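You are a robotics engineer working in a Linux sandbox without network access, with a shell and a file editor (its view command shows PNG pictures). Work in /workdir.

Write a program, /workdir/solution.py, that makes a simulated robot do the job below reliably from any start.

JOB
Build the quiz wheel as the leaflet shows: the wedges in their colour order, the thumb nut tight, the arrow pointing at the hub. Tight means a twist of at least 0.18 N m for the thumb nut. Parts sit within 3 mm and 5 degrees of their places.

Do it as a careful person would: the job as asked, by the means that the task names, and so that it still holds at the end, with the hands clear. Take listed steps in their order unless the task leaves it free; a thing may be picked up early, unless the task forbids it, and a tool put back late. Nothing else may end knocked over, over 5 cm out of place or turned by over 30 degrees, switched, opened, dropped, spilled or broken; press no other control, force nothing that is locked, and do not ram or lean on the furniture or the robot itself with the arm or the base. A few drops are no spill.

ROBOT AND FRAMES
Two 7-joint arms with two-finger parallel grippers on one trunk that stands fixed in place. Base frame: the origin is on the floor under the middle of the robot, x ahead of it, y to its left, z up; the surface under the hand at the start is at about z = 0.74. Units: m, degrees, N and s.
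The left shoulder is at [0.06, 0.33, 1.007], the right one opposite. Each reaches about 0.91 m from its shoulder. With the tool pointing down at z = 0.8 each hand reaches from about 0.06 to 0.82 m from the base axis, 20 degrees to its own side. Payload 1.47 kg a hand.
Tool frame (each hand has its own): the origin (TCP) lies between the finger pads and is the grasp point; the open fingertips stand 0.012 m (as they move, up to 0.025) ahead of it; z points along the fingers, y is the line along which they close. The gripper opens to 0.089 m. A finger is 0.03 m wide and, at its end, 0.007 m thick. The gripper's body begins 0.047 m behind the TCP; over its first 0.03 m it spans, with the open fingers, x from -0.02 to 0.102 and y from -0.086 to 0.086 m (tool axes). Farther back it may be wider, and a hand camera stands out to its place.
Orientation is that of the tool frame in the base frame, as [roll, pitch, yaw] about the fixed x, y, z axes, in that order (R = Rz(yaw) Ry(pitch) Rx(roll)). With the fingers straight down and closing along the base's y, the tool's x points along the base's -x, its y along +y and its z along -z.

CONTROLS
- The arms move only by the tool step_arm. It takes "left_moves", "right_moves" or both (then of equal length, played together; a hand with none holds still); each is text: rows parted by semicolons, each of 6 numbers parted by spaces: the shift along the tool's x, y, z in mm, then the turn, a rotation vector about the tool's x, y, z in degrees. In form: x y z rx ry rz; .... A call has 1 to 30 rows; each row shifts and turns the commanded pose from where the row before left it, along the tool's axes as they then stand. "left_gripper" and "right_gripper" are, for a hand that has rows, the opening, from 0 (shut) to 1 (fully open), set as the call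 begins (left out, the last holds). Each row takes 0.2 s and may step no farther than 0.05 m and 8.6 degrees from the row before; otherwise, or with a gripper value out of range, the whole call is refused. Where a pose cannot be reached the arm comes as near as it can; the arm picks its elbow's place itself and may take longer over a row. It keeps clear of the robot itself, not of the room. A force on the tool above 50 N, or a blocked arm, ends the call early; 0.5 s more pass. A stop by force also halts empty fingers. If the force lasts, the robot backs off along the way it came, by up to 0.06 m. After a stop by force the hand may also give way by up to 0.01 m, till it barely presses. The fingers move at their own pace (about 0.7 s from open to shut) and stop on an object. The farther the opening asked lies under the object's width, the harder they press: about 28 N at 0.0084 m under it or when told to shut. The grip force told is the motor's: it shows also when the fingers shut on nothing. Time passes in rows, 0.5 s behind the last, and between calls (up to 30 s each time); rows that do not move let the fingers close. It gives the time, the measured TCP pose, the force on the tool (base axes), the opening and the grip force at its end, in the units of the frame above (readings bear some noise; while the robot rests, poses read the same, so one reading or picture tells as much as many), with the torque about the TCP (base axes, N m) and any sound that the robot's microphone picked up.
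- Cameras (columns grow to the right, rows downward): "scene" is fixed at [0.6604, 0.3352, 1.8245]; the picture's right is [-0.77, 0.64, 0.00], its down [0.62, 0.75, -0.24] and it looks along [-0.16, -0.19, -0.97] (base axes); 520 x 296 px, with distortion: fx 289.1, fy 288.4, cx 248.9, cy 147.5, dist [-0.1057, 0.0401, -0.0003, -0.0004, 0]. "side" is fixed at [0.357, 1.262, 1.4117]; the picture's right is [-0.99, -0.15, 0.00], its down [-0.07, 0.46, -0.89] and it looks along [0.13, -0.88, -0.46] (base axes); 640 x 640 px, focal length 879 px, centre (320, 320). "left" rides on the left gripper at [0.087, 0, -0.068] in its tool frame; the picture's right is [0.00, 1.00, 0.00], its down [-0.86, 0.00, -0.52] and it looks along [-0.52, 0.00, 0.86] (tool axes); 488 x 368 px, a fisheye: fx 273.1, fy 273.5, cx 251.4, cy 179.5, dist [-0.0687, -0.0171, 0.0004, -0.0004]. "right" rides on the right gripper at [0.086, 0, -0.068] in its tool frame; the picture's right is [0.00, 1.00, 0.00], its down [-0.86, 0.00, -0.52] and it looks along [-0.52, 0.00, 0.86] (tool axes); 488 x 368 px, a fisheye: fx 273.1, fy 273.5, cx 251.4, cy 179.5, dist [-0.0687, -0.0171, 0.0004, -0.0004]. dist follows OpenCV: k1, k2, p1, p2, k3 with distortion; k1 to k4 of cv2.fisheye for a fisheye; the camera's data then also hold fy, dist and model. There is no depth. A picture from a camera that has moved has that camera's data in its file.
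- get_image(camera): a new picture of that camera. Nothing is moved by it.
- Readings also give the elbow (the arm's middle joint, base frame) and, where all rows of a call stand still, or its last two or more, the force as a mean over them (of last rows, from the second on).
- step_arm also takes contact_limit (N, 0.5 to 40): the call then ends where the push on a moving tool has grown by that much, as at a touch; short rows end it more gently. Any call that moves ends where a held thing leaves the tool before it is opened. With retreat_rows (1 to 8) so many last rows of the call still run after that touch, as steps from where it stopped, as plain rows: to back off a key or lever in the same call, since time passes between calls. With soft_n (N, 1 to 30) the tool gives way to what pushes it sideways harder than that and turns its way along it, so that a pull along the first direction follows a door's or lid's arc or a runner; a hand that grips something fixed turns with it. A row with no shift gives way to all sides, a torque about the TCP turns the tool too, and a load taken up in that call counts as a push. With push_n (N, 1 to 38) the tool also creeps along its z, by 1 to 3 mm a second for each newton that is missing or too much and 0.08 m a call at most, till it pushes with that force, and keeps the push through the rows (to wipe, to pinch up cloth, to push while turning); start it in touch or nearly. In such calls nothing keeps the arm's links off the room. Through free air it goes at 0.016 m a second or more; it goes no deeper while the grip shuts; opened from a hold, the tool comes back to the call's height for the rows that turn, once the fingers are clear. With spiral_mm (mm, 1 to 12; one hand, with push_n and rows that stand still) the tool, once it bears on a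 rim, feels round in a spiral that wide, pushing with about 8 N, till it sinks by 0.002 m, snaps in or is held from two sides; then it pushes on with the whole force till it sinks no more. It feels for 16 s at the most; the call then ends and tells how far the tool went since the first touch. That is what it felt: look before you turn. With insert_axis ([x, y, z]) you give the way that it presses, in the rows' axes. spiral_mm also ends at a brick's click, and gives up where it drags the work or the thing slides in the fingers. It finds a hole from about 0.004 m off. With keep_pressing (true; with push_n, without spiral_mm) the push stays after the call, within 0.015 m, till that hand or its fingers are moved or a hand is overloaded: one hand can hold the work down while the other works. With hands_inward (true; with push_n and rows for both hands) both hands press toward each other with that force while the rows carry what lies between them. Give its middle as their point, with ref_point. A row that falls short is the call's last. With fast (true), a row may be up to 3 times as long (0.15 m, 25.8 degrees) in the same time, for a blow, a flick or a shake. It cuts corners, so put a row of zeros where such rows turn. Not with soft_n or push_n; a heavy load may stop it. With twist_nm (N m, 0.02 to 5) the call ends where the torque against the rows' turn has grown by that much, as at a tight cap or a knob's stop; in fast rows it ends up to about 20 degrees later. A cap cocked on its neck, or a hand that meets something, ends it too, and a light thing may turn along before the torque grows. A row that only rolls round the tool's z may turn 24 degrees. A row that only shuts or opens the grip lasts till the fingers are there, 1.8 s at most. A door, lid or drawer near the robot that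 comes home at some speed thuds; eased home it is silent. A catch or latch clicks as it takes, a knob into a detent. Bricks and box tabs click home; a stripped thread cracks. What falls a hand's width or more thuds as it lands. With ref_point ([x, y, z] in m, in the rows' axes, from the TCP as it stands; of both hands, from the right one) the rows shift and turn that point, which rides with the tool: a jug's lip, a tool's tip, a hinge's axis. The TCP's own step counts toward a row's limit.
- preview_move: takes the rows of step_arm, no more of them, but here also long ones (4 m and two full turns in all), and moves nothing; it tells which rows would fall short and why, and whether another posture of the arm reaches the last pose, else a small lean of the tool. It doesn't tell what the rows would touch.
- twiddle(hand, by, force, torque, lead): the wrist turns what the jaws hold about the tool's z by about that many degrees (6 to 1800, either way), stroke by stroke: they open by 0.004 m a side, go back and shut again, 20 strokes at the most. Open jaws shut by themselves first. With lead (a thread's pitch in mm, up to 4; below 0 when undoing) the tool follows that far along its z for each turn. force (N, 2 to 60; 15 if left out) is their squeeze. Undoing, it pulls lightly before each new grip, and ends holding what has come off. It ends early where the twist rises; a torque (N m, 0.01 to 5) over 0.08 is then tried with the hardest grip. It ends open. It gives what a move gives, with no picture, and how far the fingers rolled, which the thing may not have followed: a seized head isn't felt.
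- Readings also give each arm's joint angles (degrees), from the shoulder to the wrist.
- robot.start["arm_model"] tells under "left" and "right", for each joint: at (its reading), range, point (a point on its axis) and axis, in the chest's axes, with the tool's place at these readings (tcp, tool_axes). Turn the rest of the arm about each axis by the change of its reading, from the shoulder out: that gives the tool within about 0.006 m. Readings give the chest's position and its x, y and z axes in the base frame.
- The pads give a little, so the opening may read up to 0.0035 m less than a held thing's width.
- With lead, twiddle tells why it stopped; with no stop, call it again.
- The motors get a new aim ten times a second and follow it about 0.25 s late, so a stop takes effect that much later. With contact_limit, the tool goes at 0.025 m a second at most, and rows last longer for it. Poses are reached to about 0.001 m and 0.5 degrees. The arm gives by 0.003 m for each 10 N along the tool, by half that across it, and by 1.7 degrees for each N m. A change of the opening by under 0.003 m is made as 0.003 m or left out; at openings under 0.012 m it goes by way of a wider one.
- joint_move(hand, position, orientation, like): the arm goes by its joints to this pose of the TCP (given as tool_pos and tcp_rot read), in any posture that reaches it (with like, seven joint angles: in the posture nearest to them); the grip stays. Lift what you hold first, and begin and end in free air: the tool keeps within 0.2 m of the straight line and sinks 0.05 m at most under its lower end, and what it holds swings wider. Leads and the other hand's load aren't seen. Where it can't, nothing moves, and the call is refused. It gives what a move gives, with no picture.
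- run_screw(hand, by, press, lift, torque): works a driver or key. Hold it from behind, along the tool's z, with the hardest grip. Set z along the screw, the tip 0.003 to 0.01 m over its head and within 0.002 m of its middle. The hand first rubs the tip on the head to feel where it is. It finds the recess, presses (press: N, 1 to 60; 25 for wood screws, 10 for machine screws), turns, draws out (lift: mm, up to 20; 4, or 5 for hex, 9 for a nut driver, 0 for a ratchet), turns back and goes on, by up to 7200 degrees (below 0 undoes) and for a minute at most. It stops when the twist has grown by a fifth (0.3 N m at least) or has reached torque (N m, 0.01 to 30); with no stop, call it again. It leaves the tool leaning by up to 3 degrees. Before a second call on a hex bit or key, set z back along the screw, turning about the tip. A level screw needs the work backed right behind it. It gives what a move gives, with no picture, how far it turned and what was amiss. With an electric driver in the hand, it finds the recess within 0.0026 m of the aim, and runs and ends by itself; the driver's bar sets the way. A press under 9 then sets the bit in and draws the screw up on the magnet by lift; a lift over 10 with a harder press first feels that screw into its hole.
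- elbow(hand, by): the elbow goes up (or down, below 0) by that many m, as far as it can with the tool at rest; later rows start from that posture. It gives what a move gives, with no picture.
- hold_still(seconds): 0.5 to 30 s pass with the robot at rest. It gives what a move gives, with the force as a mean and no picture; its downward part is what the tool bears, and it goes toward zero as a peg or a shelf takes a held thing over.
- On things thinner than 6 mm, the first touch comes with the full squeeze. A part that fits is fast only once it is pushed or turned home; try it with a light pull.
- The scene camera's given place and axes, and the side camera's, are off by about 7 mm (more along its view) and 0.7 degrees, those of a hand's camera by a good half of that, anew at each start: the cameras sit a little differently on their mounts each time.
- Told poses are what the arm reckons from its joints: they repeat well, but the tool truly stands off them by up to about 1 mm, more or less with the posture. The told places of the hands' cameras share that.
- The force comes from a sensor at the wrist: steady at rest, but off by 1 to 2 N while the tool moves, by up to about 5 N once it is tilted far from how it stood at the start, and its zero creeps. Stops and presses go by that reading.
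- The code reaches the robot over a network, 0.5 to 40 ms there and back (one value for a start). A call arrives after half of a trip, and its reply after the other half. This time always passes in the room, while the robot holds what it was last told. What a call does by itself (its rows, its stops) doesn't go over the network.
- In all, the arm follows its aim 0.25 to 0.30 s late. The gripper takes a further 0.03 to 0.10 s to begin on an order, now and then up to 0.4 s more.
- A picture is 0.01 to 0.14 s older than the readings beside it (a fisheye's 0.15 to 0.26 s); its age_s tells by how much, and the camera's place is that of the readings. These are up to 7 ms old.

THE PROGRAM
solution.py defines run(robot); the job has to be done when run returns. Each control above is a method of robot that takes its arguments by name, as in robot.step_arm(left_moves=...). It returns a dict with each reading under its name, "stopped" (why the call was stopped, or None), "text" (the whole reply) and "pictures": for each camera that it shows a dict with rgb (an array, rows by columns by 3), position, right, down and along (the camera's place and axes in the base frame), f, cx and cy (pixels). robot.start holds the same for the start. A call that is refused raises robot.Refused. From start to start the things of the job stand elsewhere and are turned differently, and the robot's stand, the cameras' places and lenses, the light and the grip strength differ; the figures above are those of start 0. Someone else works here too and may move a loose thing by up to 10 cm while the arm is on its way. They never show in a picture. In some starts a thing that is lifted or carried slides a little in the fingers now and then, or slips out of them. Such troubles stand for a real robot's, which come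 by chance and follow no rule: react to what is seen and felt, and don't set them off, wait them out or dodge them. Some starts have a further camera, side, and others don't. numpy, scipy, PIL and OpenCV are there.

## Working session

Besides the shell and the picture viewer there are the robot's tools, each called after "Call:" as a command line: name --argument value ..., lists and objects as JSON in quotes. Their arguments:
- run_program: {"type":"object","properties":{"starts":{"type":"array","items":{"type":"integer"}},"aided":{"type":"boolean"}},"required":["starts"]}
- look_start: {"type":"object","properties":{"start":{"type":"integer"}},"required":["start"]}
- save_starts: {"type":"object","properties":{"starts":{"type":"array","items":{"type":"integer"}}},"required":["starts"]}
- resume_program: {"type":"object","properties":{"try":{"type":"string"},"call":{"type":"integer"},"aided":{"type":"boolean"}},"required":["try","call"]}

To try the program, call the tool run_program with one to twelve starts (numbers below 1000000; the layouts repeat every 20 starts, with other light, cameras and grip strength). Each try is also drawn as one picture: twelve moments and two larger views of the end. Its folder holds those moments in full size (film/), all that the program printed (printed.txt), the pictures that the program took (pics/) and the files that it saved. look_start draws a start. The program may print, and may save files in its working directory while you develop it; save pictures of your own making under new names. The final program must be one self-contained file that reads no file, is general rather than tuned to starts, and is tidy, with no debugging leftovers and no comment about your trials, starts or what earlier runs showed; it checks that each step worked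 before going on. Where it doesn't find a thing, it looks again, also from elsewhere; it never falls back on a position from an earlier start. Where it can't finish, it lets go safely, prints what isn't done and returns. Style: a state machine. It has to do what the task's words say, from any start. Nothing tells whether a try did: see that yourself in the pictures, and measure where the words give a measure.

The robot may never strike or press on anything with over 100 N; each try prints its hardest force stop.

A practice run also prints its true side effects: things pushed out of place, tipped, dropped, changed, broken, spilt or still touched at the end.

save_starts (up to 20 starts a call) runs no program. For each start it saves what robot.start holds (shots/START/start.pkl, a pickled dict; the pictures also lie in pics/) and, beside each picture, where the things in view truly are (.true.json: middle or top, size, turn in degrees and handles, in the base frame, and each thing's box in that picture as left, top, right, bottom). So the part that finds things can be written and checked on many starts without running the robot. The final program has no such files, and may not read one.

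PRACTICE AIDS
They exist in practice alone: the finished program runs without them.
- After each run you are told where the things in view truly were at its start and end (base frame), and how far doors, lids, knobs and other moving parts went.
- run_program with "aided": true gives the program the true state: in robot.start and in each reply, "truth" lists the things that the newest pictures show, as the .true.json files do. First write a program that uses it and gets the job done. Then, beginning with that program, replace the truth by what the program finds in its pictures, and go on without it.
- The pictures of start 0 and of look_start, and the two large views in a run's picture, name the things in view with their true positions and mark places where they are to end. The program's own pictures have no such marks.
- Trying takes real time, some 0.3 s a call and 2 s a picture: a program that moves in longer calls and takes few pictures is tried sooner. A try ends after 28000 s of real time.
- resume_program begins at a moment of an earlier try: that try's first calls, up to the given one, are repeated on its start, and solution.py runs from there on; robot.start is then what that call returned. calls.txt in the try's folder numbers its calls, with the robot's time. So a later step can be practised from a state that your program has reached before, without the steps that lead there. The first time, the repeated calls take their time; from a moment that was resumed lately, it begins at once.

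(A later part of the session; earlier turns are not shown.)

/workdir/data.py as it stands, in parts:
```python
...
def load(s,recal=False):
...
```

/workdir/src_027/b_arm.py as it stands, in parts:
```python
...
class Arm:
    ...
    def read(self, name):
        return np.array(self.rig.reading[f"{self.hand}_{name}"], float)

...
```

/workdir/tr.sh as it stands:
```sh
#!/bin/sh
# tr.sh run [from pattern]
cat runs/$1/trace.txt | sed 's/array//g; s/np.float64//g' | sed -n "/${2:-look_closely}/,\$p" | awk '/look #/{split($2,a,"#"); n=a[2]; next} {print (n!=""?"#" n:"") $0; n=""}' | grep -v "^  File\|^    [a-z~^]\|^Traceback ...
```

Call:
run_program --starts '[160,161,162,165,166,168,169,171,174,176,177,179]' --aided true

```text
start 160: the program ran to its end; ended at 1137 s after 588 calls; force stops 0; side effects: none; picture: runs/027_start160/film.png
truly, at the start (base frame, m): quiz wheel base middle [0.564, 0.043, 0.782], turned -88.0 degrees; bearing collar middle [0.557, -0.099, 0.758], turned -115.0 degrees; wheel dish middle [0.62, -0.241, 0.767], turned 89.0 degrees; blue wedge middle [0.657, 0.338, 0.761], turned -92.0 degrees; yellow wedge middle [0.685, 0.195, 0.761], turned 22.0 degrees; red wedge middle [0.461, 0.238, 0.761], turned -98.0 degrees; green wedge middle [0.461, 0.338, 0.761], turned -84.0 degrees; blue wedge middle [0.559, 0.338, 0.761], turned -99.0 degrees; yellow wedge middle [0.559, 0.238, 0.761], turned -93.0 degrees; red wedge middle [0.606, 0.499, 0.76], turned -64.0 degrees; green wedge middle [0.453, 0.481, 0.761], turned 46.0 degrees; hub disc middle [0.621, -0.087, 0.756], turned -79.0 degrees; arrow pointer middle [0.431, -0.375, 0.755], turned -56.0 degrees; thumb nut middle [0.483, -0.321, 0.76], turned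 -40.0 degrees; wheel parts board middle [0.58, -0.24, 0.758], turned -91.0 degrees; wedge board middle [0.56, 0.338, 0.744], turned -90.0 degrees
truly, at the end (base frame, m): quiz wheel base middle [0.564, 0.043, 0.782], turned -88.0 degrees; bearing collar middle [0.549, 0.043, 0.768], turned -62.0 degrees; wheel dish middle [0.549, 0.043, 0.789], turned 113.0 degrees; blue wedge middle [0.607, 0.039, 0.792], turned -94.0 degrees; yellow wedge middle [0.586, -0.001, 0.792], turned -140.0 degrees; red wedge middle [0.543, -0.015, 0.792], turned 175.0 degrees; green wedge middle [0.504, 0.005, 0.792], turned 131.0 degrees; blue wedge middle [0.491, 0.047, 0.792], turned 86.0 degrees; yellow wedge middle [0.51, 0.086, 0.792], turned 42.0 degrees; red wedge middle [0.551, 0.101, 0.792], turned -2.0 degrees; green wedge middle [0.591, 0.082, 0.792], turned -47.0 degrees; hub disc middle [0.55, 0.043, 0.81], turned 39.0 degrees; arrow pointer middle [0.653, 0.046, 0.782], turned -88.0 degrees; thumb nut middle [0.549, 0.043, 0.822], turned -59.0 degrees; wedge board middle [0.56, 0.338, 0.744], turned -90.0 degrees; wheel parts board middle [0.58, -0.24, 0.758], turned -91.0 degrees
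The wheel is built.

start 161: the program ran to its end; ended at 1271 s after 696 calls; force stops 0; side effects: none; picture: runs/027_start161/film.png
truly, at the start (base frame, m): quiz wheel base middle [0.458, 0.106, 0.782], turned -90.0 degrees; bearing collar middle [0.454, -0.03, 0.754], turned 118.0 degrees; wheel dish middle [0.488, -0.186, 0.767], turned 95.0 degrees; blue wedge middle [0.6, 0.402, 0.761], turned 28.0 degrees; yellow wedge middle [0.584, 0.269, 0.761], turned -17.0 degrees; red wedge middle [0.313, 0.294, 0.761], turned -10.0 degrees; green wedge middle [0.361, 0.388, 0.761], turned -84.0 degrees; blue wedge middle [0.459, 0.388, 0.761], turned -99.0 degrees; yellow wedge middle [0.427, 0.281, 0.761], turned 164.0 degrees; red wedge middle [0.505, 0.575, 0.757], turned 142.0 degrees; green wedge middle [0.313, 0.564, 0.753], turned -62.0 degrees; hub disc middle [0.347, -0.048, 0.756], turned 154.0 degrees; arrow pointer middle [0.312, -0.348, 0.753], turned -42.0 degrees; thumb nut middle [0.34, -0.196, 0.76], turned -110.0 degrees; wheel parts board middle [0.448, -0.189, 0.758], turned -85.0 degrees; wedge board middle [0.46, 0.388, 0.744], turned -90.0 degrees
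truly, at the end (base frame, m): quiz wheel base middle [0.458, 0.105, 0.782], turned -90.0 degrees; bearing collar middle [0.443, 0.105, 0.768], turned -120.0 degrees; wheel dish middle [0.442, 0.105, 0.789], turned 131.0 degrees; blue wedge middle [0.385, 0.112, 0.792], turned 85.0 degrees; yellow wedge middle [0.406, 0.15, 0.792], turned 40.0 degrees; red wedge middle [0.436, 0.048, 0.792], turned 176.0 degrees; green wedge middle [0.487, 0.142, 0.792], turned -49.0 degrees; blue wedge middle [0.499, 0.099, 0.792], turned -95.0 degrees; yellow wedge middle [0.478, 0.06, 0.792], turned -139.0 degrees; red wedge middle [0.448, 0.162, 0.792], turned -5.0 degrees; green wedge middle [0.397, 0.069, 0.792], turned 130.0 degrees; hub disc middle [0.442, 0.105, 0.81], turned -164.0 degrees; arrow pointer middle [0.546, 0.105, 0.782], turned -90.0 degrees; thumb nut middle [0.443, 0.105, 0.822], turned -153.0 degrees; wedge board middle [0.46, 0.388, 0.744], turned -90.0 degrees; wheel parts board middle [0.448, -0.189, 0.758], turned -85.0 degrees
Setback while trying to put the dish on the axle: the dish slipped out of the fingers.
Setback while trying to put the hub disc on: the disc slipped out of the fingers.
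Setback while trying to stand the arrow in its socket: the arrow does not go into its socket.
The wheel is built.

start 162: the program ran to its end; ended at 1463 s after 762 calls; force stops 0; side effects: none; picture: runs/027_start162/film.png
truly, at the start (base frame, m): quiz wheel base middle [0.529, -0.085, 0.782], turned -94.0 degrees; bearing collar middle [0.538, -0.241, 0.758], turned 85.0 degrees; wheel dish middle [0.543, -0.38, 0.767], turned 94.0 degrees; blue wedge middle [0.606, 0.178, 0.761], turned -93.0 degrees; yellow wedge middle [0.604, 0.078, 0.761], turned -92.0 degrees; red wedge middle [0.368, 0.085, 0.761], turned 91.0 degrees; green wedge middle [0.41, 0.182, 0.761], turned -86.0 degrees; blue wedge middle [0.508, 0.18, 0.761], turned -100.0 degrees; yellow wedge middle [0.506, 0.08, 0.761], turned -94.0 degrees; red wedge middle [0.511, 0.316, 0.761], turned 169.0 degrees; green wedge middle [0.4, 0.359, 0.753], turned -63.0 degrees; hub disc middle [0.383, -0.352, 0.756], turned 94.0 degrees; arrow pointer middle [0.406, -0.231, 0.749], turned 94.0 degrees; thumb nut middle [0.388, -0.422, 0.76], turned 94.0 degrees; wedge board middle [0.509, 0.18, 0.744], turned -91.0 degrees
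truly, at the end (base frame, m): quiz wheel base middle [0.529, -0.086, 0.782], turned -94.0 degrees; bearing collar middle [0.514, -0.085, 0.768], turned 76.0 degrees; wheel dish middle [0.514, -0.085, 0.789], turned 125.0 degrees; blue wedge middle [0.458, -0.074, 0.792], turned 80.0 degrees; yellow wedge middle [0.546, -0.132, 0.792], turned -146.0 degrees; red wedge middle [0.502, -0.14, 0.792], turned 169.0 degrees; green wedge middle [0.562, -0.052, 0.792], turned -56.0 degrees; blue wedge middle [0.57, -0.095, 0.792], turned -101.0 degrees; yellow wedge middle [0.482, -0.036, 0.792], turned 33.0 degrees; red wedge middle [0.525, -0.028, 0.792], turned -11.0 degrees; green wedge middle [0.466, -0.117, 0.792], turned 124.0 degrees; hub disc middle [0.514, -0.085, 0.81], turned -170.0 degrees; arrow pointer middle [0.617, -0.091, 0.781], turned -94.0 degrees; thumb nut middle [0.514, -0.085, 0.822], turned 88.0 degrees; wheel parts board middle [0.503, -0.383, 0.758], turned -86.0 degrees; wedge board middle [0.509, 0.18, 0.744], turned -91.0 degrees
Setback while trying to lay the wedges in their colour order: the green wedge does not go into the dish.
Setback while trying to lay the wedges in their colour order: the green wedge does not go into the dish.
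Setback while trying to lay the wedges in their colour order: the green wedge does not go into the dish.
Setback while trying to lay the wedges in their colour order: the red wedge does not go into the dish.
Setback while trying to lay the wedges in their colour order: the red wedge does not go into the dish.
Setback while trying to lay the wedges in their colour order: the red wedge does not go into the dish.
Setback while trying to stand the arrow in its socket: the arrow had to be moved before it can be gripped well.
The wheel is built.

start 165: the program ran to its end; ended at 1148 s after 608 calls; force stops 0; side effects: none; picture: runs/027_start165/film.png
truly, at the start (base frame, m): quiz wheel base middle [0.477, -0.014, 0.782], turned -95.0 degrees; bearing collar middle [0.304, -0.186, 0.754], turned 162.0 degrees; wheel dish middle [0.503, -0.284, 0.767], turned 92.0 degrees; blue wedge middle [0.591, 0.281, 0.761], turned 60.0 degrees; yellow wedge middle [0.543, 0.183, 0.761], turned -92.0 degrees; red wedge middle [0.331, 0.151, 0.761], turned 22.0 degrees; green wedge middle [0.349, 0.287, 0.761], turned -85.0 degrees; blue wedge middle [0.472, 0.285, 0.761], turned 64.0 degrees; yellow wedge middle [0.445, 0.185, 0.761], turned -94.0 degrees; red wedge middle [0.468, 0.422, 0.761], turned 53.0 degrees; green wedge middle [0.321, 0.446, 0.76], turned -60.0 degrees; hub disc middle [0.344, -0.248, 0.756], turned 92.0 degrees; arrow pointer middle [0.282, -0.382, 0.746], turned -124.0 degrees; thumb nut middle [0.317, -0.323, 0.76], turned 90.0 degrees; wedge board middle [0.448, 0.285, 0.744], turned -91.0 degrees; wheel parts board middle [0.463, -0.285, 0.758], turned -88.0 degrees
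truly, at the end (base frame, m): quiz wheel base middle [0.478, -0.015, 0.782], turned -96.0 degrees; bearing collar middle [0.463, -0.013, 0.768], turned -180.0 degrees; wheel dish middle [0.463, -0.013, 0.789], turned 128.0 degrees; blue wedge middle [0.519, -0.017, 0.792], turned -94.0 degrees; yellow wedge middle [0.424, 0.03, 0.792], turned 42.0 degrees; red wedge middle [0.458, -0.07, 0.792], turned 176.0 degrees; green wedge middle [0.505, 0.026, 0.792], turned -48.0 degrees; blue wedge middle [0.405, -0.01, 0.792], turned 87.0 degrees; yellow wedge middle [0.5, -0.057, 0.792], turned -139.0 degrees; red wedge middle [0.465, 0.043, 0.792], turned -3.0 degrees; green wedge middle [0.419, -0.051, 0.792], turned 131.0 degrees; hub disc middle [0.463, -0.013, 0.81], turned 124.0 degrees; arrow pointer middle [0.567, -0.023, 0.782], turned -97.0 degrees; thumb nut middle [0.463, -0.013, 0.822], turned 125.0 degrees; wedge board middle [0.448, 0.285, 0.744], turned -91.0 degrees; wheel parts board middle [0.463, -0.285, 0.758], turned -88.0 degrees
Setback while trying to lay the wedges in their colour order: the blue wedge does not go into the dish.
The wheel is built.

start 166: the program ran to its end; ended at 1195 s after 626 calls; force stops 0; side effects: none; picture: runs/027_start166/film.png
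truly, at the start (base frame, m): quiz wheel base middle [0.503, -0.003, 0.782], turned -93.0 degrees; bearing collar middle [0.401, -0.132, 0.753], turned 66.0 degrees; wheel dish middle [0.55, -0.292, 0.767], turned 90.0 degrees; blue wedge middle [0.6, 0.278, 0.761], turned -96.0 degrees; yellow wedge middle [0.593, 0.179, 0.761], turned -95.0 degrees; red wedge middle [0.357, 0.2, 0.761], turned 176.0 degrees; green wedge middle [0.405, 0.293, 0.761], turned -89.0 degrees; blue wedge middle [0.502, 0.286, 0.761], turned -104.0 degrees; yellow wedge middle [0.495, 0.186, 0.761], turned -97.0 degrees; red wedge middle [0.516, 0.424, 0.761], turned -133.0 degrees; green wedge middle [0.395, 0.433, 0.761], turned -150.0 degrees; hub disc middle [0.392, -0.252, 0.756], turned 90.0 degrees; arrow pointer middle [0.36, -0.453, 0.754], turned 69.0 degrees; thumb nut middle [0.392, -0.322, 0.76], turned 90.0 degrees; wedge board middle [0.503, 0.286, 0.744], turned -94.0 degrees; wheel parts board middle [0.51, -0.292, 0.758], turned -90.0 degrees
truly, at the end (base frame, m): quiz wheel base middle [0.503, -0.003, 0.782], turned -93.0 degrees; bearing collar middle [0.488, -0.002, 0.768], turned 21.0 degrees; wheel dish middle [0.488, -0.002, 0.789], turned 127.0 degrees; blue wedge middle [0.431, 0.008, 0.792], turned 82.0 degrees; yellow wedge middle [0.454, 0.045, 0.792], turned 37.0 degrees; red wedge middle [0.479, -0.057, 0.792], turned 172.0 degrees; green wedge middle [0.533, 0.033, 0.792], turned -53.0 degrees; blue wedge middle [0.543, -0.009, 0.792], turned -98.0 degrees; yellow wedge middle [0.522, -0.048, 0.792], turned -143.0 degrees; red wedge middle [0.496, 0.055, 0.792], turned -8.0 degrees; green wedge middle [0.441, -0.035, 0.792], turned 127.0 degrees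; hub disc middle [0.488, -0.003, 0.81], turned 147.0 degrees; arrow pointer middle [0.592, -0.008, 0.782], turned -93.0 degrees; thumb nut middle [0.488, -0.002, 0.822], turned 99.0 degrees; wheel parts board middle [0.51, -0.292, 0.758], turned -90.0 degrees; wedge board middle [0.503, 0.286, 0.744], turned -94.0 degrees
Setback while trying to lay the wedges in their colour order: the yellow wedge does not go into the dish.
Setback while trying to lay the wedges in their colour order: the yellow wedge slipped out of the fingers.
The wheel is built.

start 168: the program ran to its end; ended at 1101 s after 583 calls; force stops 0; side effects: none; picture: runs/027_start168/film.png
truly, at the start (base frame, m): quiz wheel base middle [0.587, 0.067, 0.782], turned -87.0 degrees; bearing collar middle [0.569, -0.096, 0.758], turned 134.0 degrees; wheel dish middle [0.65, -0.242, 0.767], turned 90.0 degrees; blue wedge middle [0.707, 0.338, 0.761], turned -92.0 degrees; yellow wedge middle [0.707, 0.238, 0.761], turned -90.0 degrees; red wedge middle [0.456, 0.221, 0.76], turned 168.0 degrees; green wedge middle [0.511, 0.338, 0.761], turned -84.0 degrees; blue wedge middle [0.609, 0.338, 0.761], turned -99.0 degrees; yellow wedge middle [0.609, 0.238, 0.761], turned -93.0 degrees; red wedge middle [0.647, 0.464, 0.761], turned -138.0 degrees; green wedge middle [0.487, 0.532, 0.753], turned 164.0 degrees; hub disc middle [0.492, -0.202, 0.756], turned 90.0 degrees; arrow pointer middle [0.491, -0.081, 0.753], turned -58.0 degrees; thumb nut middle [0.492, -0.272, 0.76], turned 90.0 degrees; wedge board middle [0.61, 0.338, 0.744], turned -90.0 degrees; wheel parts board middle [0.61, -0.242, 0.758], turned -90.0 degrees
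truly, at the end (base frame, m): quiz wheel base middle [0.587, 0.067, 0.782], turned -87.0 degrees; bearing collar middle [0.572, 0.067, 0.768], turned 175.0 degrees; wheel dish middle [0.571, 0.067, 0.789], turned 109.0 degrees; blue wedge middle [0.514, 0.067, 0.792], turned 90.0 degrees; yellow wedge middle [0.612, 0.026, 0.792], turned -134.0 degrees; red wedge middle [0.571, 0.124, 0.792], turned 1.0 degrees; green wedge middle [0.612, 0.108, 0.792], turned -44.0 degrees; blue wedge middle [0.628, 0.067, 0.792], turned -89.0 degrees; yellow wedge middle [0.531, 0.108, 0.792], turned 46.0 degrees; red wedge middle [0.572, 0.01, 0.792], turned -179.0 degrees; green wedge middle [0.53, 0.026, 0.792], turned 135.0 degrees; hub disc middle [0.572, 0.067, 0.81], turned 93.0 degrees; arrow pointer middle [0.676, 0.071, 0.781], turned -87.0 degrees; thumb nut middle [0.572, 0.066, 0.822], turned 104.0 degrees; wedge board middle [0.61, 0.338, 0.744], turned -90.0 degrees; wheel parts board middle [0.61, -0.242, 0.758], turned -90.0 degrees
Setback while trying to lay the wedges in their colour order: the blue wedge is not where it was.
The wheel is built.

start 169: the program ran to its end; ended at 1163 s after 651 calls; force stops 0; side effects: none; picture: runs/027_start169/film.png
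truly, at the start (base frame, m): quiz wheel base middle [0.497, -0.065, 0.782], turned -93.0 degrees; bearing collar middle [0.418, -0.213, 0.758], turned 128.0 degrees; wheel dish middle [0.548, -0.349, 0.767], turned 92.0 degrees; blue wedge middle [0.622, 0.233, 0.761], turned -94.0 degrees; yellow wedge middle [0.618, 0.133, 0.761], turned -93.0 degrees; red wedge middle [0.374, 0.099, 0.761], turned -77.0 degrees; green wedge middle [0.426, 0.241, 0.761], turned -87.0 degrees; blue wedge middle [0.524, 0.237, 0.761], turned -102.0 degrees; yellow wedge middle [0.52, 0.137, 0.761], turned -95.0 degrees; red wedge middle [0.528, 0.337, 0.761], turned -92.0 degrees; green wedge middle [0.403, 0.342, 0.761], turned 107.0 degrees; hub disc middle [0.391, -0.282, 0.756], turned 155.0 degrees; arrow pointer middle [0.393, -0.45, 0.791], turned -178.0 degrees; thumb nut middle [0.369, -0.384, 0.76], turned 178.0 degrees; wedge board middle [0.525, 0.237, 0.744], turned -92.0 degrees; wheel parts board middle [0.508, -0.35, 0.758], turned -88.0 degrees
truly, at the end (base frame, m): quiz wheel base middle [0.497, -0.066, 0.782], turned -93.0 degrees; bearing collar middle [0.482, -0.065, 0.768], turned 145.0 degrees; wheel dish middle [0.482, -0.065, 0.789], turned 146.0 degrees; blue wedge middle [0.424, -0.06, 0.792], turned 85.0 degrees; yellow wedge middle [0.518, -0.11, 0.792], turned -139.0 degrees; red wedge middle [0.476, -0.122, 0.792], turned 176.0 degrees; green wedge middle [0.525, -0.027, 0.792], turned -49.0 degrees; blue wedge middle [0.538, -0.071, 0.792], turned -94.0 degrees; yellow wedge middle [0.445, -0.021, 0.792], turned 41.0 degrees; red wedge middle [0.486, -0.007, 0.792], turned -4.0 degrees; green wedge middle [0.438, -0.102, 0.792], turned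 131.0 degrees; hub disc middle [0.482, -0.065, 0.81], turned -109.0 degrees; arrow pointer middle [0.586, -0.07, 0.781], turned -93.0 degrees; thumb nut middle [0.482, -0.065, 0.822], turned -165.0 degrees; wheel parts board middle [0.508, -0.35, 0.758], turned -88.0 degrees; wedge board middle [0.525, 0.237, 0.744], turned -92.0 degrees
Setback while trying to put the dish on the axle: the dish slipped out of the fingers.
Setback while trying to put the dish on the axle: the dish is not where it was.
Setback while trying to put the dish on the axle: the dish slipped out of the fingers.
Setback while trying to lay the wedges in their colour order: the green wedge slipped out of the fingers.
The wheel is built.

start 171: the program ran to its end; ended at 1056 s after 553 calls; force stops 0; side effects: none; picture: runs/027_start171/film.png
truly, at the start (base frame, m): quiz wheel base middle [0.571, -0.001, 0.782], turned -85.0 degrees; bearing collar middle [0.458, -0.143, 0.754], turned 130.0 degrees; wheel dish middle [0.65, -0.292, 0.767], turned 90.0 degrees; blue wedge middle [0.745, 0.291, 0.761], turned -146.0 degrees; yellow wedge middle [0.707, 0.188, 0.761], turned -91.0 degrees; red wedge middle [0.501, 0.185, 0.761], turned 50.0 degrees; green wedge middle [0.512, 0.288, 0.761], turned -84.0 degrees; blue wedge middle [0.623, 0.287, 0.761], turned -166.0 degrees; yellow wedge middle [0.609, 0.188, 0.761], turned -93.0 degrees; red wedge middle [0.659, 0.451, 0.759], turned -32.0 degrees; green wedge middle [0.52, 0.463, 0.758], turned -16.0 degrees; hub disc middle [0.492, -0.252, 0.756], turned 90.0 degrees; arrow pointer middle [0.492, -0.389, 0.791], turned -180.0 degrees; thumb nut middle [0.492, -0.322, 0.76], turned 90.0 degrees; wedge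 board middle [0.61, 0.288, 0.744], turned -90.0 degrees; wheel parts board middle [0.61, -0.292, 0.758], turned -90.0 degrees
truly, at the end (base frame, m): quiz wheel base middle [0.571, -0.001, 0.782], turned -85.0 degrees; bearing collar middle [0.556, -0.002, 0.768], turned -161.0 degrees; wheel dish middle [0.555, -0.002, 0.789], turned 112.0 degrees; blue wedge middle [0.612, 0.001, 0.792], turned -86.0 degrees; yellow wedge middle [0.598, -0.04, 0.792], turned -131.0 degrees; red wedge middle [0.559, -0.059, 0.792], turned -176.0 degrees; green wedge middle [0.594, 0.042, 0.792], turned -41.0 degrees; blue wedge middle [0.497, -0.004, 0.792], turned 93.0 degrees; yellow wedge middle [0.513, 0.037, 0.792], turned 48.0 degrees; red wedge middle [0.552, 0.056, 0.792], turned 4.0 degrees; green wedge middle [0.517, -0.045, 0.792], turned 140.0 degrees; hub disc middle [0.556, -0.002, 0.81], turned 55.0 degrees; arrow pointer middle [0.659, 0.007, 0.781], turned -85.0 degrees; thumb nut middle [0.556, -0.002, 0.822], turned 58.0 degrees; wheel parts board middle [0.61, -0.292, 0.758], turned -90.0 degrees; wedge board middle [0.61, 0.288, 0.744], turned -90.0 degrees
The wheel is built.

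start 174: the program ran to its end; ended at 1056 s after 569 calls; force stops 0; side effects: none; picture: runs/027_start174/film.png
truly, at the start (base frame, m): quiz wheel base middle [0.51, 0.048, 0.782], turned -88.0 degrees; bearing collar middle [0.558, -0.087, 0.758], turned -170.0 degrees; wheel dish middle [0.541, -0.222, 0.767], turned 95.0 degrees; blue wedge middle [0.626, 0.34, 0.761], turned -90.0 degrees; yellow wedge middle [0.628, 0.24, 0.761], turned -89.0 degrees; red wedge middle [0.418, 0.203, 0.761], turned 83.0 degrees; green wedge middle [0.43, 0.334, 0.761], turned -83.0 degrees; blue wedge middle [0.528, 0.337, 0.761], turned -98.0 degrees; yellow wedge middle [0.53, 0.237, 0.761], turned -91.0 degrees; red wedge middle [0.554, 0.495, 0.76], turned -11.0 degrees; green wedge middle [0.388, 0.475, 0.761], turned -123.0 degrees; hub disc middle [0.38, -0.196, 0.756], turned 95.0 degrees; arrow pointer middle [0.393, -0.333, 0.791], turned -175.0 degrees; thumb nut middle [0.36, -0.276, 0.76], turned -145.0 degrees; wedge board middle [0.528, 0.337, 0.744], turned -88.0 degrees; wheel parts board middle [0.501, -0.225, 0.758], turned -85.0 degrees
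truly, at the end (base frame, m): quiz wheel base middle [0.509, 0.048, 0.782], turned -88.0 degrees; bearing collar middle [0.494, 0.048, 0.768], turned -125.0 degrees; wheel dish middle [0.494, 0.048, 0.789], turned 120.0 degrees; blue wedge middle [0.551, 0.049, 0.792], turned -88.0 degrees; yellow wedge middle [0.534, 0.008, 0.792], turned -134.0 degrees; red wedge middle [0.492, 0.106, 0.792], turned 2.0 degrees; green wedge middle [0.454, 0.007, 0.792], turned 136.0 degrees; blue wedge middle [0.436, 0.047, 0.792], turned 91.0 degrees; yellow wedge middle [0.452, 0.088, 0.792], turned 47.0 degrees; red wedge middle [0.494, -0.01, 0.792], turned -180.0 degrees; green wedge middle [0.533, 0.09, 0.792], turned -42.0 degrees; hub disc middle [0.494, 0.048, 0.81], turned 173.0 degrees; arrow pointer middle [0.598, 0.051, 0.781], turned -88.0 degrees; thumb nut middle [0.494, 0.048, 0.822], turned -122.0 degrees; wedge board middle [0.528, 0.337, 0.744], turned -88.0 degrees; wheel parts board middle [0.501, -0.225, 0.758], turned -85.0 degrees
Setback while trying to lay the wedges in their colour order: the blue wedge slipped out of the fingers.
The wheel is built.

start 176: the program ran to its end; ended at 1093 s after 571 calls; force stops 0; side effects: none; picture: runs/027_start176/film.png
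truly, at the start (base frame, m): quiz wheel base middle [0.379, 0.08, 0.782], turned -94.0 degrees; bearing collar middle [0.423, -0.058, 0.758], turned 83.0 degrees; wheel dish middle [0.45, -0.192, 0.767], turned 90.0 degrees; blue wedge middle [0.507, 0.388, 0.761], turned -92.0 degrees; yellow wedge middle [0.526, 0.275, 0.761], turned 43.0 degrees; red wedge middle [0.312, 0.288, 0.761], turned -98.0 degrees; green wedge middle [0.312, 0.388, 0.761], turned -84.0 degrees; blue wedge middle [0.41, 0.388, 0.761], turned -99.0 degrees; yellow wedge middle [0.409, 0.288, 0.761], turned -93.0 degrees; red wedge middle [0.416, 0.591, 0.753], turned 18.0 degrees; green wedge middle [0.268, 0.563, 0.758], turned 2.0 degrees; hub disc middle [0.253, -0.142, 0.754], turned 77.0 degrees; arrow pointer middle [0.308, -0.335, 0.753], turned 158.0 degrees; thumb nut middle [0.292, -0.222, 0.76], turned 90.0 degrees; wedge board middle [0.41, 0.388, 0.744], turned -90.0 degrees; quiz wheel leaflet middle [0.731, 0.105, 0.873], turned -90.0 degrees
truly, at the end (base frame, m): quiz wheel base middle [0.379, 0.081, 0.782], turned -94.0 degrees; bearing collar middle [0.364, 0.082, 0.768], turned 120.0 degrees; wheel dish middle [0.363, 0.082, 0.789], turned 127.0 degrees; blue wedge middle [0.305, 0.088, 0.792], turned 85.0 degrees; yellow wedge middle [0.399, 0.037, 0.792], turned -141.0 degrees; red wedge middle [0.357, 0.026, 0.792], turned 174.0 degrees; green wedge middle [0.407, 0.121, 0.792], turned -48.0 degrees; blue wedge middle [0.419, 0.076, 0.792], turned -96.0 degrees; yellow wedge middle [0.326, 0.127, 0.792], turned 41.0 degrees; red wedge middle [0.368, 0.14, 0.792], turned -3.0 degrees; green wedge middle [0.318, 0.046, 0.792], turned 130.0 degrees; hub disc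 middle [0.364, 0.083, 0.81], turned 92.0 degrees; arrow pointer middle [0.467, 0.075, 0.781], turned -94.0 degrees; thumb nut middle [0.364, 0.082, 0.822], turned 68.0 degrees; wedge board middle [0.41, 0.388, 0.744], turned -90.0 degrees; wheel parts board middle [0.41, -0.192, 0.758], turned -90.0 degrees
Setback while trying to stand the arrow in its socket: the arrow has shifted in the fingers.
The wheel is built.

start 177: the program ran to its end; ended at 1062 s after 561 calls; force stops 0; side effects: none; picture: runs/027_start177/film.png
truly, at the start (base frame, m): quiz wheel base middle [0.545, 0.048, 0.782], turned 99.0 degrees; bearing collar middle [0.528, -0.1, 0.758], turned -24.0 degrees; wheel dish middle [0.607, -0.232, 0.767], turned 93.0 degrees; blue wedge middle [0.672, 0.353, 0.761], turned 129.0 degrees; yellow wedge middle [0.657, 0.238, 0.761], turned -91.0 degrees; red wedge middle [0.462, 0.238, 0.761], turned -98.0 degrees; green wedge middle [0.462, 0.338, 0.761], turned -84.0 degrees; blue wedge middle [0.56, 0.338, 0.761], turned -99.0 degrees; yellow wedge middle [0.57, 0.218, 0.761], turned -94.0 degrees; red wedge middle [0.571, 0.48, 0.761], turned 176.0 degrees; green wedge middle [0.45, 0.445, 0.761], turned 18.0 degrees; hub disc middle [0.447, -0.2, 0.756], turned 93.0 degrees; arrow pointer middle [0.415, -0.319, 0.754], turned -32.0 degrees; thumb nut middle [0.474, -0.265, 0.76], turned -97.0 degrees; wheel parts board middle [0.567, -0.234, 0.758], turned -87.0 degrees
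truly, at the end (base frame, m): quiz wheel base middle [0.545, 0.048, 0.782], turned 99.0 degrees; bearing collar middle [0.56, 0.05, 0.768], turned -13.0 degrees; wheel dish middle [0.56, 0.05, 0.789], turned 124.0 degrees; blue wedge middle [0.504, 0.04, 0.792], turned 100.0 degrees; yellow wedge middle [0.513, 0.084, 0.792], turned 55.0 degrees; red wedge middle [0.55, 0.108, 0.792], turned 10.0 degrees; green wedge middle [0.593, 0.099, 0.792], turned -34.0 degrees; blue wedge middle [0.617, 0.062, 0.792], turned -78.0 degrees; yellow wedge middle [0.609, 0.019, 0.792], turned -123.0 degrees; red wedge middle [0.57, -0.007, 0.792], turned -170.0 degrees; green wedge middle [0.527, 0.003, 0.792], turned 145.0 degrees; hub disc middle [0.56, 0.05, 0.81], turned 121.0 degrees; arrow pointer middle [0.457, 0.034, 0.781], turned 99.0 degrees; thumb nut middle [0.56, 0.051, 0.822], turned -86.0 degrees; wedge board middle [0.56, 0.338, 0.744], turned -90.0 degrees; wheel parts board middle [0.567, -0.234, 0.758], turned -87.0 degrees
The wheel is built.

start 179: the program ran to its end; ended at 1116 s after 570 calls; force stops 0; side effects: none; picture: runs/027_start179/film.png
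truly, at the start (base frame, m): quiz wheel base middle [0.415, -0.052, 0.782], turned -90.0 degrees; bearing collar middle [0.26, -0.235, 0.758], turned -119.0 degrees; wheel dish middle [0.44, -0.317, 0.767], turned 95.0 degrees; blue wedge middle [0.527, 0.247, 0.761], turned 33.0 degrees; yellow wedge middle [0.534, 0.105, 0.761], turned 32.0 degrees; red wedge middle [0.272, 0.126, 0.761], turned 19.0 degrees; green wedge middle [0.312, 0.238, 0.761], turned -84.0 degrees; blue wedge middle [0.41, 0.238, 0.761], turned -99.0 degrees; yellow wedge middle [0.409, 0.138, 0.761], turned -93.0 degrees; red wedge middle [0.445, 0.374, 0.761], turned -109.0 degrees; green wedge middle [0.317, 0.392, 0.761], turned 80.0 degrees; hub disc middle [0.279, -0.291, 0.756], turned 95.0 degrees; arrow pointer middle [0.264, -0.474, 0.751], turned 137.0 degrees; thumb nut middle [0.285, -0.36, 0.76], turned 95.0 degrees; wedge board middle [0.41, 0.238, 0.744], turned -90.0 degrees; wheel parts board middle [0.4, -0.321, 0.758], turned -85.0 degrees
truly, at the end (base frame, m): quiz wheel base middle [0.414, -0.053, 0.782], turned -90.0 degrees; bearing collar middle [0.399, -0.053, 0.768], turned -119.0 degrees; wheel dish middle [0.399, -0.052, 0.789], turned 135.0 degrees; blue wedge middle [0.341, -0.05, 0.792], turned 88.0 degrees; yellow wedge middle [0.437, -0.095, 0.792], turned -139.0 degrees; red wedge middle [0.395, -0.11, 0.792], turned 177.0 degrees; green wedge middle [0.44, -0.012, 0.792], turned -46.0 degrees; blue wedge middle [0.456, -0.055, 0.792], turned -92.0 degrees; yellow wedge middle [0.359, -0.01, 0.792], turned 44.0 degrees; red wedge middle [0.4, 0.005, 0.792], turned -1.0 degrees; green wedge middle [0.355, -0.091, 0.792], turned 132.0 degrees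; hub disc middle [0.4, -0.052, 0.81], turned 51.0 degrees; arrow pointer middle [0.504, -0.053, 0.782], turned -91.0 degrees; thumb nut middle [0.399, -0.053, 0.822], turned 139.0 degrees; wheel parts board middle [0.4, -0.321, 0.758], turned -85.0 degrees; wedge board middle [0.41, 0.238, 0.744], turned -90.0 degrees
The wheel is built.
```

```bash
cd /workdir; ./tr.sh 027_start162 "STATE WEDGES" 190 | grep -v "look_closely\|plan_grip\|fit take\|fit measure" | sed -n 1,100p
```

```text
STATE WEDGES call 126 t 227.7
   SHORT call 127 right 2 from [514.3 -83.9 847. ] yaw 28.2 tilt 180.0 goal [514.3 -83.9 864.8] yaw 28.2 tilt 180.0 at [514.1 -84.1 860.2] yaw 28.2 tilt 179.9 joints [35.0, 16.2, -6.9, 115.1
   call 144 step_arm left {'contact_limit': 4} -> row 15 (left): touch [400.1 183.8 783.3] F [0.0, 0.0, 0.2] T [-0.01, 0.0, -0.01] w 0.0264 t 255.8
  take call 145 cpu 0.1 ('green wedge', 0.0128, ([0.4, 0. , 0. ]))
  measure_held call 150 cpu 0.0 (([0.4, 0.1, 1.8]), ([-0.2, -2.7,  1.9]), 0.0128)
   fit follow_base group2 sup 0.83 n153 moved [-0.3 -0.1 -0. ] [ 0.   0.  -0.2]
   call 152 step_arm left {'contact_limit': 4} ->  [544.4 -54.6 823.8] F [1.2, 2.4, 0.6] T [0.02, -0.06, -0.02] w 0.0128 t 272.5
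   call 153 step_arm left {'contact_limit': 4} ->  [547.1 -53.1 814.3] F [1.7, 2.8, 2.2] T [-0.05, -0.08, -0.03] w 0.0128 t 275.5
  let_go green wedge [33.3 33.9 16. ] yaw 45.2 tilt 0.2 F [2.3 2.  0.5] call 154
#29   fit follow_base group2 sup 0.92 n266 moved [-0.1 -0.   0. ] [ 0.  -0.   0.2]
  follow_wheel call 162 cpu 0.1 {0: '0.0/-0.0'}
   fit wedges green sup 1.00 n125 moved [ 0.1  0.1 -0.5] [ 0.1 -0.2  0.1]
STATE WEDGES call 162 t 284.8
   call 177 step_arm left {'contact_limit': 4} -> row 15 (left): touch [513.8 325.6 783. ] F [-0.3, 0.6, 0.5] T [-0.07, -0.03, 0.0] w 0.0264 t 310.0
  take call 178 cpu 0.1 ('red wedge', 0.0128, ([0.5, 0. , 0. ]))
  measure_held call 183 cpu 0.0 (([0.6, 0.2, 1.2]), ([-0.1, -0.1, -0.5]), 0.0128)
   fit follow_base group2 sup 0.87 n248 moved [ 0.4 -0.9  0. ] [ 0. -0.  0.]
   call 187 step_arm left {'contact_limit': 4} ->  [516.3 -41.1 822. ] F [-0.1, 3.8, 1.5] T [0.04, 0.03, -0.04] w 0.0128 t 331.9
   call 188 step_arm left {'contact_limit': 4} -> row 12 (left): touch [516.1 -39.  813.8] F [0.6, 0.9, 0.1] T [0.02, 0.03, -0.01] w 0.0128 t 334.9
  let_go red wedge [-0.2 47.3 18.1] yaw 90.3 tilt 0.3 F [ 0.   0.2 -0.5] call 189
#35   fit follow_base group2 sup 0.93 n266 moved [-0.4  0.7  0.1] [-0.  0. -0.]
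  follow_wheel call 197 cpu 0.1 {0: '-0.3/0.6', 1: '0.1/0.1'}
   fit wedges red sup 1.00 n146 moved [ 0.2 -0.1 -0.4] [ 0.5 -0.9 -0.1]
STATE WEDGES call 197 t 345.7
   call 212 step_arm left {'contact_limit': 4} -> row 15 (left): touch [496.4  82.4 783.1] F [0.2, 0.3, 0.0] T [-0.04, 0.02, -0.02] w 0.0272 t 368.1
  take call 213 cpu 0.1 ('yellow wedge', 0.0128, ([0.2, 0. , 0. ]))
  measure_held call 218 cpu 0.0 (([0.8, 0.3, 1. ]), ([-0.2, -0.6, -0.2]), 0.0128)
   fit follow_base group2 sup 0.82 n210 moved [ 0.4 -0.5  0.1] [ 0.   0.  -0.1]
   call 221 step_arm left {'contact_limit': 4} -> row 28 (left): touch [484.2 -50.8 821.7] F [-0.5, 0.5, -0.5] T [0.02, 0.01, -0.02] w 0.0128 t 387.0
   call 222 step_arm left {'contact_limit': 4} ->  [482.6 -48.6 813.8] F [-0.4, 0.4, 3.1] T [-0.07, -0.02, -0.01] w 0.0128 t 389.8
  let_go yellow wedge [-32.9  35.5  16.3] yaw 134.9 tilt 0.2 F [0.  0.  1.2] call 223
#41   fit follow_base group2 sup 0.87 n268 moved [-0.3  0.1  0. ] [-0.   0.   0.1]
  follow_wheel call 231 cpu 0.1 {0: '-1.6/1.5', 1: '-2.1/2.5', 2: '-2.0/2.5'}
   fit wedges yellow sup 1.00 n141 moved [-0.1  0.2 -0.9] [ 0.5 -0.1 -0.1]
STATE WEDGES call 231 t 400.5
   call 246 step_arm left {'contact_limit': 4} -> row 15 (left): touch [596.8 177.5 782.9] F [0.0, 0.3, 0.9] T [-0.04, 0.04, -0.01] w 0.0264 t 423.5
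  take call 247 cpu 0.1 ('blue wedge', 0.0128, ([0.6, 0. , 0. ]))
  measure_held call 252 cpu 0.0 (([0.8, 0.1, 0.9]), ([0.1, 1.1, 1.7]), 0.0128)
   fit follow_base group2 sup 0.73 n144 moved [ 0.1  0.5 -0. ] [ 0.  0. -0.]
   call 256 step_arm left {'contact_limit': 4} ->  [469.  -79.1 820.9] F [-0.1, 0.1, -0.4] T [-0.01, 0.0, -0.02] w 0.0128 t 445.0
   call 257 step_arm left {'contact_limit': 4} ->  [466.4 -79.5 813.2] F [-0.1, -0.1, 2.8] T [-0.11, -0.02, -0.02] w 0.0128 t 447.8
  let_go blue wedge [-47.7   1.9  15.7] yaw 178.0 tilt 0.1 F [0.1 0.5 1.1] call 258
#47   fit follow_base group2 sup 0.89 n266 moved [-0.1 -0.2  0.1] [-0.  0. -0.]
  follow_wheel call 266 cpu 0.3 {0: '-1.7/1.0', 1: '-2.7/2.0', 2: '-2.8/2.5', 3: '3.6/1.4'}
   fit wedges blue sup 1.00 n134 moved [0.  0.  0.4] [-1.6  0.1  0.3]
STATE WEDGES call 266 t 458.3
#49  overlook call 272 cpu 2.8 (([469., 205., 740.]), '[ 503.3 -383.9  752.1] yaw 4.3 tilt 0.0', {'green wedge': []})
#51  overlook call 278 cpu 3.3 (([429.,  35., 740.]), '[ 503.3 -383.9  752.1] yaw 4.3 tilt 0.0', {'green wedge': []})
#53  overlook call 284 cpu 3.6 (([409., 355., 740.]), '[ 503.3 -383.9  752.1] yaw 4.3 tilt 0.0', {'green wedge': [([393., 355., 740.])]})
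   call 299 step_arm left {'contact_limit': 4} -> row 15 (left): touch [392.9 355.5 775.1] F [0.1, 0.2, 0.7] T [0.0, 0.0, -0.02] w 0.0272 t 508.9
  take call 300 cpu 0.1 ('green wedge', 0.0128, ([-0.9,  0. ,  0. ]))
  measure_held call 305 cpu 0.3 (([-1.4, -0. ,  2.2]), ([ 0.6, -1.3, -1.4]), 0.0128)
   fit follow_base group2 sup 0.78 n234 moved [0.1 0.4 0. ] [ 0.   0.  -0.1]
   call 309 step_arm left {'contact_limit': 4} ->  [ 480.8 -114.8  825.5] F [-1.8, -1.7, -0.2] T [-0.18, 0.1, -0.02] w 0.0128 t 530.2
   call 310 step_arm left {'contact_limit': 4} -> row 5 (left): touch [ 480.  -115.9  823.8] F [-1.8, -2.0, 1.3] T [-0.08, 0.11, -0.03] w 0.0128 t 531.8
SETBACK WEDGES the green wedge does not go into the dish
#58   fit follow_base group2 sup 0.94 n261 moved [ 0.2 -0.6  0.1] [0.  0.  0.1]
  follow_wheel call 316 cpu 0.2 {0: '-2.9/0.8', 1: '-3.7/1.7', 2: '-4.3/2.5', 3: '1.9/2.6'}
STATE WEDGES call 316 t 542.3
  measure_held call 321 cpu 0.1 (([-1.5,  0.1,  1.9]), ([ 0.6, -1.6, -1.8]), 0.0128)
   fit follow_base group2 sup 0.81 n224 moved [-0.1  0.7  0. ] [-0.   0.  -0.1]
   call 325 step_arm left {'contact_limit': 4} ->  [ 480.  -114.   824.3] F [-2.0, -1.6, 0.1] T [-0.09, 0.09, -0.02] w 0.0128 t 564.8
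   call 326 step_arm left {'contact_limit': 4} -> row 6 (left): touch [ 478.5 -114.6  821.1] F [-1.5, -1.9, -0.5] T [-0.12, 0.19, -0.03] w 0.0128 t 566.5
SETBACK WEDGES the green wedge does not go into the dish
#60   fit follow_base group2 sup 0.94 n262 moved [ 0.2 -0.3  0.1] [0.  0.  0.1]
  follow_wheel call 332 cpu 0.2 {0: '-4.8/0.8', 1: '-5.4/1.7', 2: '-6.0/2.6', 3: '-1.2/3.0'}
STATE WEDGES call 332 t 577.0
  measure_held call 337 cpu 0.0 (([-1.5,  0.1,  1.7]), ([ 0.6, -1.7, -1.9]), 0.0128)
   fit follow_base group2 sup 0.87 n209 moved [0.1 0.2 0. ] [-0.   0.  -0.1]
   call 339 step_arm left {'contact_limit': 4} ->  [ 479.1 -112.9  823.7] F [-2.2, -1.6, -0.1] T [-0.12, 0.1, -0.01] w 0.0128 t 595.9
   call 340 step_arm left {'contact_limit': 4} -> row 6 (left): touch [ 477.9 -114.7  822.4] F [-1.7, -2.0, 0.9] T [-0.08, 0.16, -0.03] w 0.0128 t 597.5
SETBACK WEDGES the green wedge does not go into the dish
   call 345 step_arm left {'contact_limit': 4} -> row 28 (left): touch [390.7 356.  776.4] F [0.1, 0.0, 0.4] T [0.02, 0.06, -0.02] w 0.0128 t 612.0
  let_go green wedge [-150.3  429.7  -22. ] yaw 31.0 tilt 1.9 F [0.1 0.  0.4] call 345
#62   fit follow_base group2 sup 0.96 n267 moved [-0.5 -0.6  0.1] [-0.   0.   0.1]
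  follow_wheel call 351 cpu 0.2 {0: '-6.6/0.8', 1: '-7.5/1.8', 2: '-7.7/2.4', 3: '-3.2/3.2'}
STATE WEDGES call 351 t 620.3
   call 366 step_arm left {'contact_limit': 4} -> row 15 (left): touch [392.5 356.6 775.1] F [-0.1, 0.4, 0.9] T [-0.06, 0.02, -0.03] w 0.0272 t 644.0
  take call 367 cpu 0.1 ('green wedge', 0.0128, ([-1.2,  0. ,  0. ]))
  measure_held call 372 cpu 0.0 (([-0.5,  0.2,  1.1]), ([ 0.1,  1. , -0.4]), 0.0128)
   fit follow_base group2 sup 0.82 n213 moved [0.1 0.7 0. ] [-0.   0.  -0.2]
   call 376 step_arm left {'contact_limit': 4} ->  [ 477.1 -112.   821.3] F [0.2, 0.2, -0.4] T [-0.05, 0.07, -0.02] w 0.0128 t 665.2
   call 377 step_arm left {'contact_limit': 4} ->  [ 475.3 -113.8  814. ] F [-0.9, 0.4, 2.9] T [0.03, 0.0, 0.01] w 0.0128 t 668.0
  let_go green wedge [-36.6 -30.4  16.4] yaw -138.9 tilt 0.2 F [-0.1  0.1  0.5] call 378
#68   fit follow_base group2 sup 0.96 n267 moved [ 0.  -0.4  0.1] [-0.   0.   0.1]
  follow_wheel call 386 cpu 0.4 {0: '-6.7/1.1', 1: '-7.5/1.9', 2: '-7.8/2.6', 3: '-5.1/2.4', 4: '1.0/3.2'}
   fit wedges green sup 1.00 n141 moved [-0.  -0.1 -0.4] [-1.1 -0.3  0. ]
STATE WEDGES call 386 t 677.7
   call 401 step_arm left {'contact_limit': 4} -> row 15 (left): touch [376.8  85.3 783. ] F [0.2, 0.2, 0.9] T [0.0, 0.08, -0.03] w 0.0272 t 701.3
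  take call 402 cpu 0.1 ('red wedge', 0.0128, ([-1.4,  0. ,  0. ]))
  measure_held call 407 cpu 0.0 (([-0.5,  0.1,  0.6]), ([-0. ,  0.8,  0. ]), 0.0128)
   fit follow_base group2 sup 0.79 n198 moved [-0.2  0.3  0. ] [ 0.  0. -0.]
   call 410 step_arm left {'contact_limit': 4} ->  [ 510.7 -129.7  822.9] F [0.0, -1.6, 0.6] T [-0.11, 0.02, -0.04] w 0.0128 t 719.2
   call 411 step_arm left {'contact_limit': 4} -> row 5 (left): touch [ 511.1 -131.   822.3] F [-0.1, -1.6, 1.4] T [-0.1, 0.05, -0.04] w 0.0128 t 720.8
SETBACK WEDGES the red wedge does not go into the dish
#73   fit follow_base group2 sup 0.93 n261 moved [ 0.3 -0.2  0.1] [ 0.  0. -0.]
  follow_wheel call 417 cpu 0.3 {0: '-6.8/0.6', 1: '-7.4/1.2', 2: '-8.0/2.5', 3: '-5.6/2.4', 4: '-0.2/3.8'}
STATE WEDGES call 417 t 731.4
  measure_held call 422 cpu 0.0 (([-0.5,  0.2,  0.8]), ([-0.1,  0.7, -0.2]), 0.0128)
   fit follow_base group2 sup 0.83 n199 moved [-0.4  0.2 -0. ] [-0.   0.  -0.1]
```

```bash
cd /workdir && cat > t54.py <<'E'
import glob,re,numpy as np,pickle,sys
rows=[]
for run in sorted(glob.glob('runs/022*')+glob.glob('runs/024*')+glob.glob('runs/027*')):
    L=open(run+'/trace.txt').read().replace('array','').split('\n'); S=pickle.load(open(run+'/snap.pkl','rb')); st=None
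    for k,l in enumerate(L):
        if l.startswith('STATE'): st=l.split()[1]; s=S[int(l.split()[3])]
        if st=='WEDGES' and 'contact_limit' in l and 'contact_limit' in L[k+1] and 'follow_base' in L[k-1]:
            def P(l):
                m=re.findall(r'\[(.*?)\]',l.split('->')[1]); return np.array([float(x) for x in m[0].split()]),np.array([float(x) for x in m[1].split(',')]),(int(re.search(r'row (\d+)',l).group(1)) if 'row' in l else 0)
            a,b=P(l),P(L[k+1]); c=np.array(s['bases']['left'][0])*1000; u=(a[0]-c)[:2]; u/=np.linalg.norm(u); t=np.array([-u[1],u[0]])
            n=len([x for x in s['built'] if isinstance(x[0],int)])
            ok='let_go' in L[k+2]
            rows.append((ok,run[-3:],n,a[2],a[1][:2]@u,a[1][:2]@t,a[1][2],b[2],b[1][:2]@u,b[1][:2]@t,b[1][2],a[0][2]-b[0][2],L[k-2].split('cpu')[1][4:]))
print(len(rows))
for r in rows:
    if not r[0]: print(*r[1:4],*['%.1f'%x for x in r[4:7]],'|',r[7],*['%.1f'%x for x in r[8:12]],r[12])
G=np.array([r[3:12] for r in rows if r[0]],float)
print('first touched',(G[:,0]>0).mean(),'radial F pct',np.percentile(G[:,1],[5,25,50,75,90,97]).round(1),'tang',np.percentile(G[:,2],[5,50,95]).round(1))
print('second touched',(G[:,4]>0).mean(),'drop',np.percentile(G[:,8],[2,10,50,90]).round(1))
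E
python3 t54.py
```

```text
306
152 4 29 1.0 -0.5 1.5 | 4 1.0 0.2 1.7 0.0  (([-0.7,  0.6,  1.1]), ([-0. , -0.5, -0.2]), 0.0129)
162 4 0 2.5 0.0 -0.2 | 5 2.7 0.2 1.3 1.7  (([-1.4, -0. ,  2.2]), ([ 0.6, -1.3, -1.4]), 0.0128)
162 4 0 2.6 -0.1 0.1 | 6 2.4 0.5 -0.5 3.2  (([-1.5,  0.1,  1.9]), ([ 0.6, -1.6, -1.8]), 0.0128)
162 4 0 2.7 -0.2 -0.1 | 6 2.6 0.5 0.9 1.3  (([-1.5,  0.1,  1.7]), ([ 0.6, -1.7, -1.9]), 0.0128)
162 5 0 1.6 0.1 0.6 | 5 1.6 0.0 1.4 0.6  (([-0.5,  0.1,  0.6]), ([-0. ,  0.8,  0. ]), 0.0128)
162 5 0 1.3 0.4 1.1 | 5 2.0 0.5 1.1 0.5  (([-0.5,  0.2,  0.8]), ([-0.1,  0.7, -0.2]), 0.0128)
162 5 0 0.2 -0.2 0.5 | 6 2.3 0.3 1.5 0.2  (([-0.6,  0.2,  0.8]), ([-0.1,  0.7, -0.5]), 0.0128)
165 3 0 3.5 0.4 0.3 | 4 3.3 0.4 1.0 1.8  (([-1.5, -0.1,  4. ]), ([ 0.9, -8.1, -2. ]), 0.0129)
166 2 0 2.4 0.6 0.2 | 2 2.6 1.0 -0.1 0.4  (([-0. , -0.1,  0.6]), ([-0. ,  0.8,  0.2]), 0.0128)
first touched 0.31313131313131315 radial F pct [0.  0.9 1.9 2.7 3.1 3.6] tang [-0.7 -0.   0.7]
second touched 0.7744107744107744 drop [6.  6.7 7.9 8.8]
```

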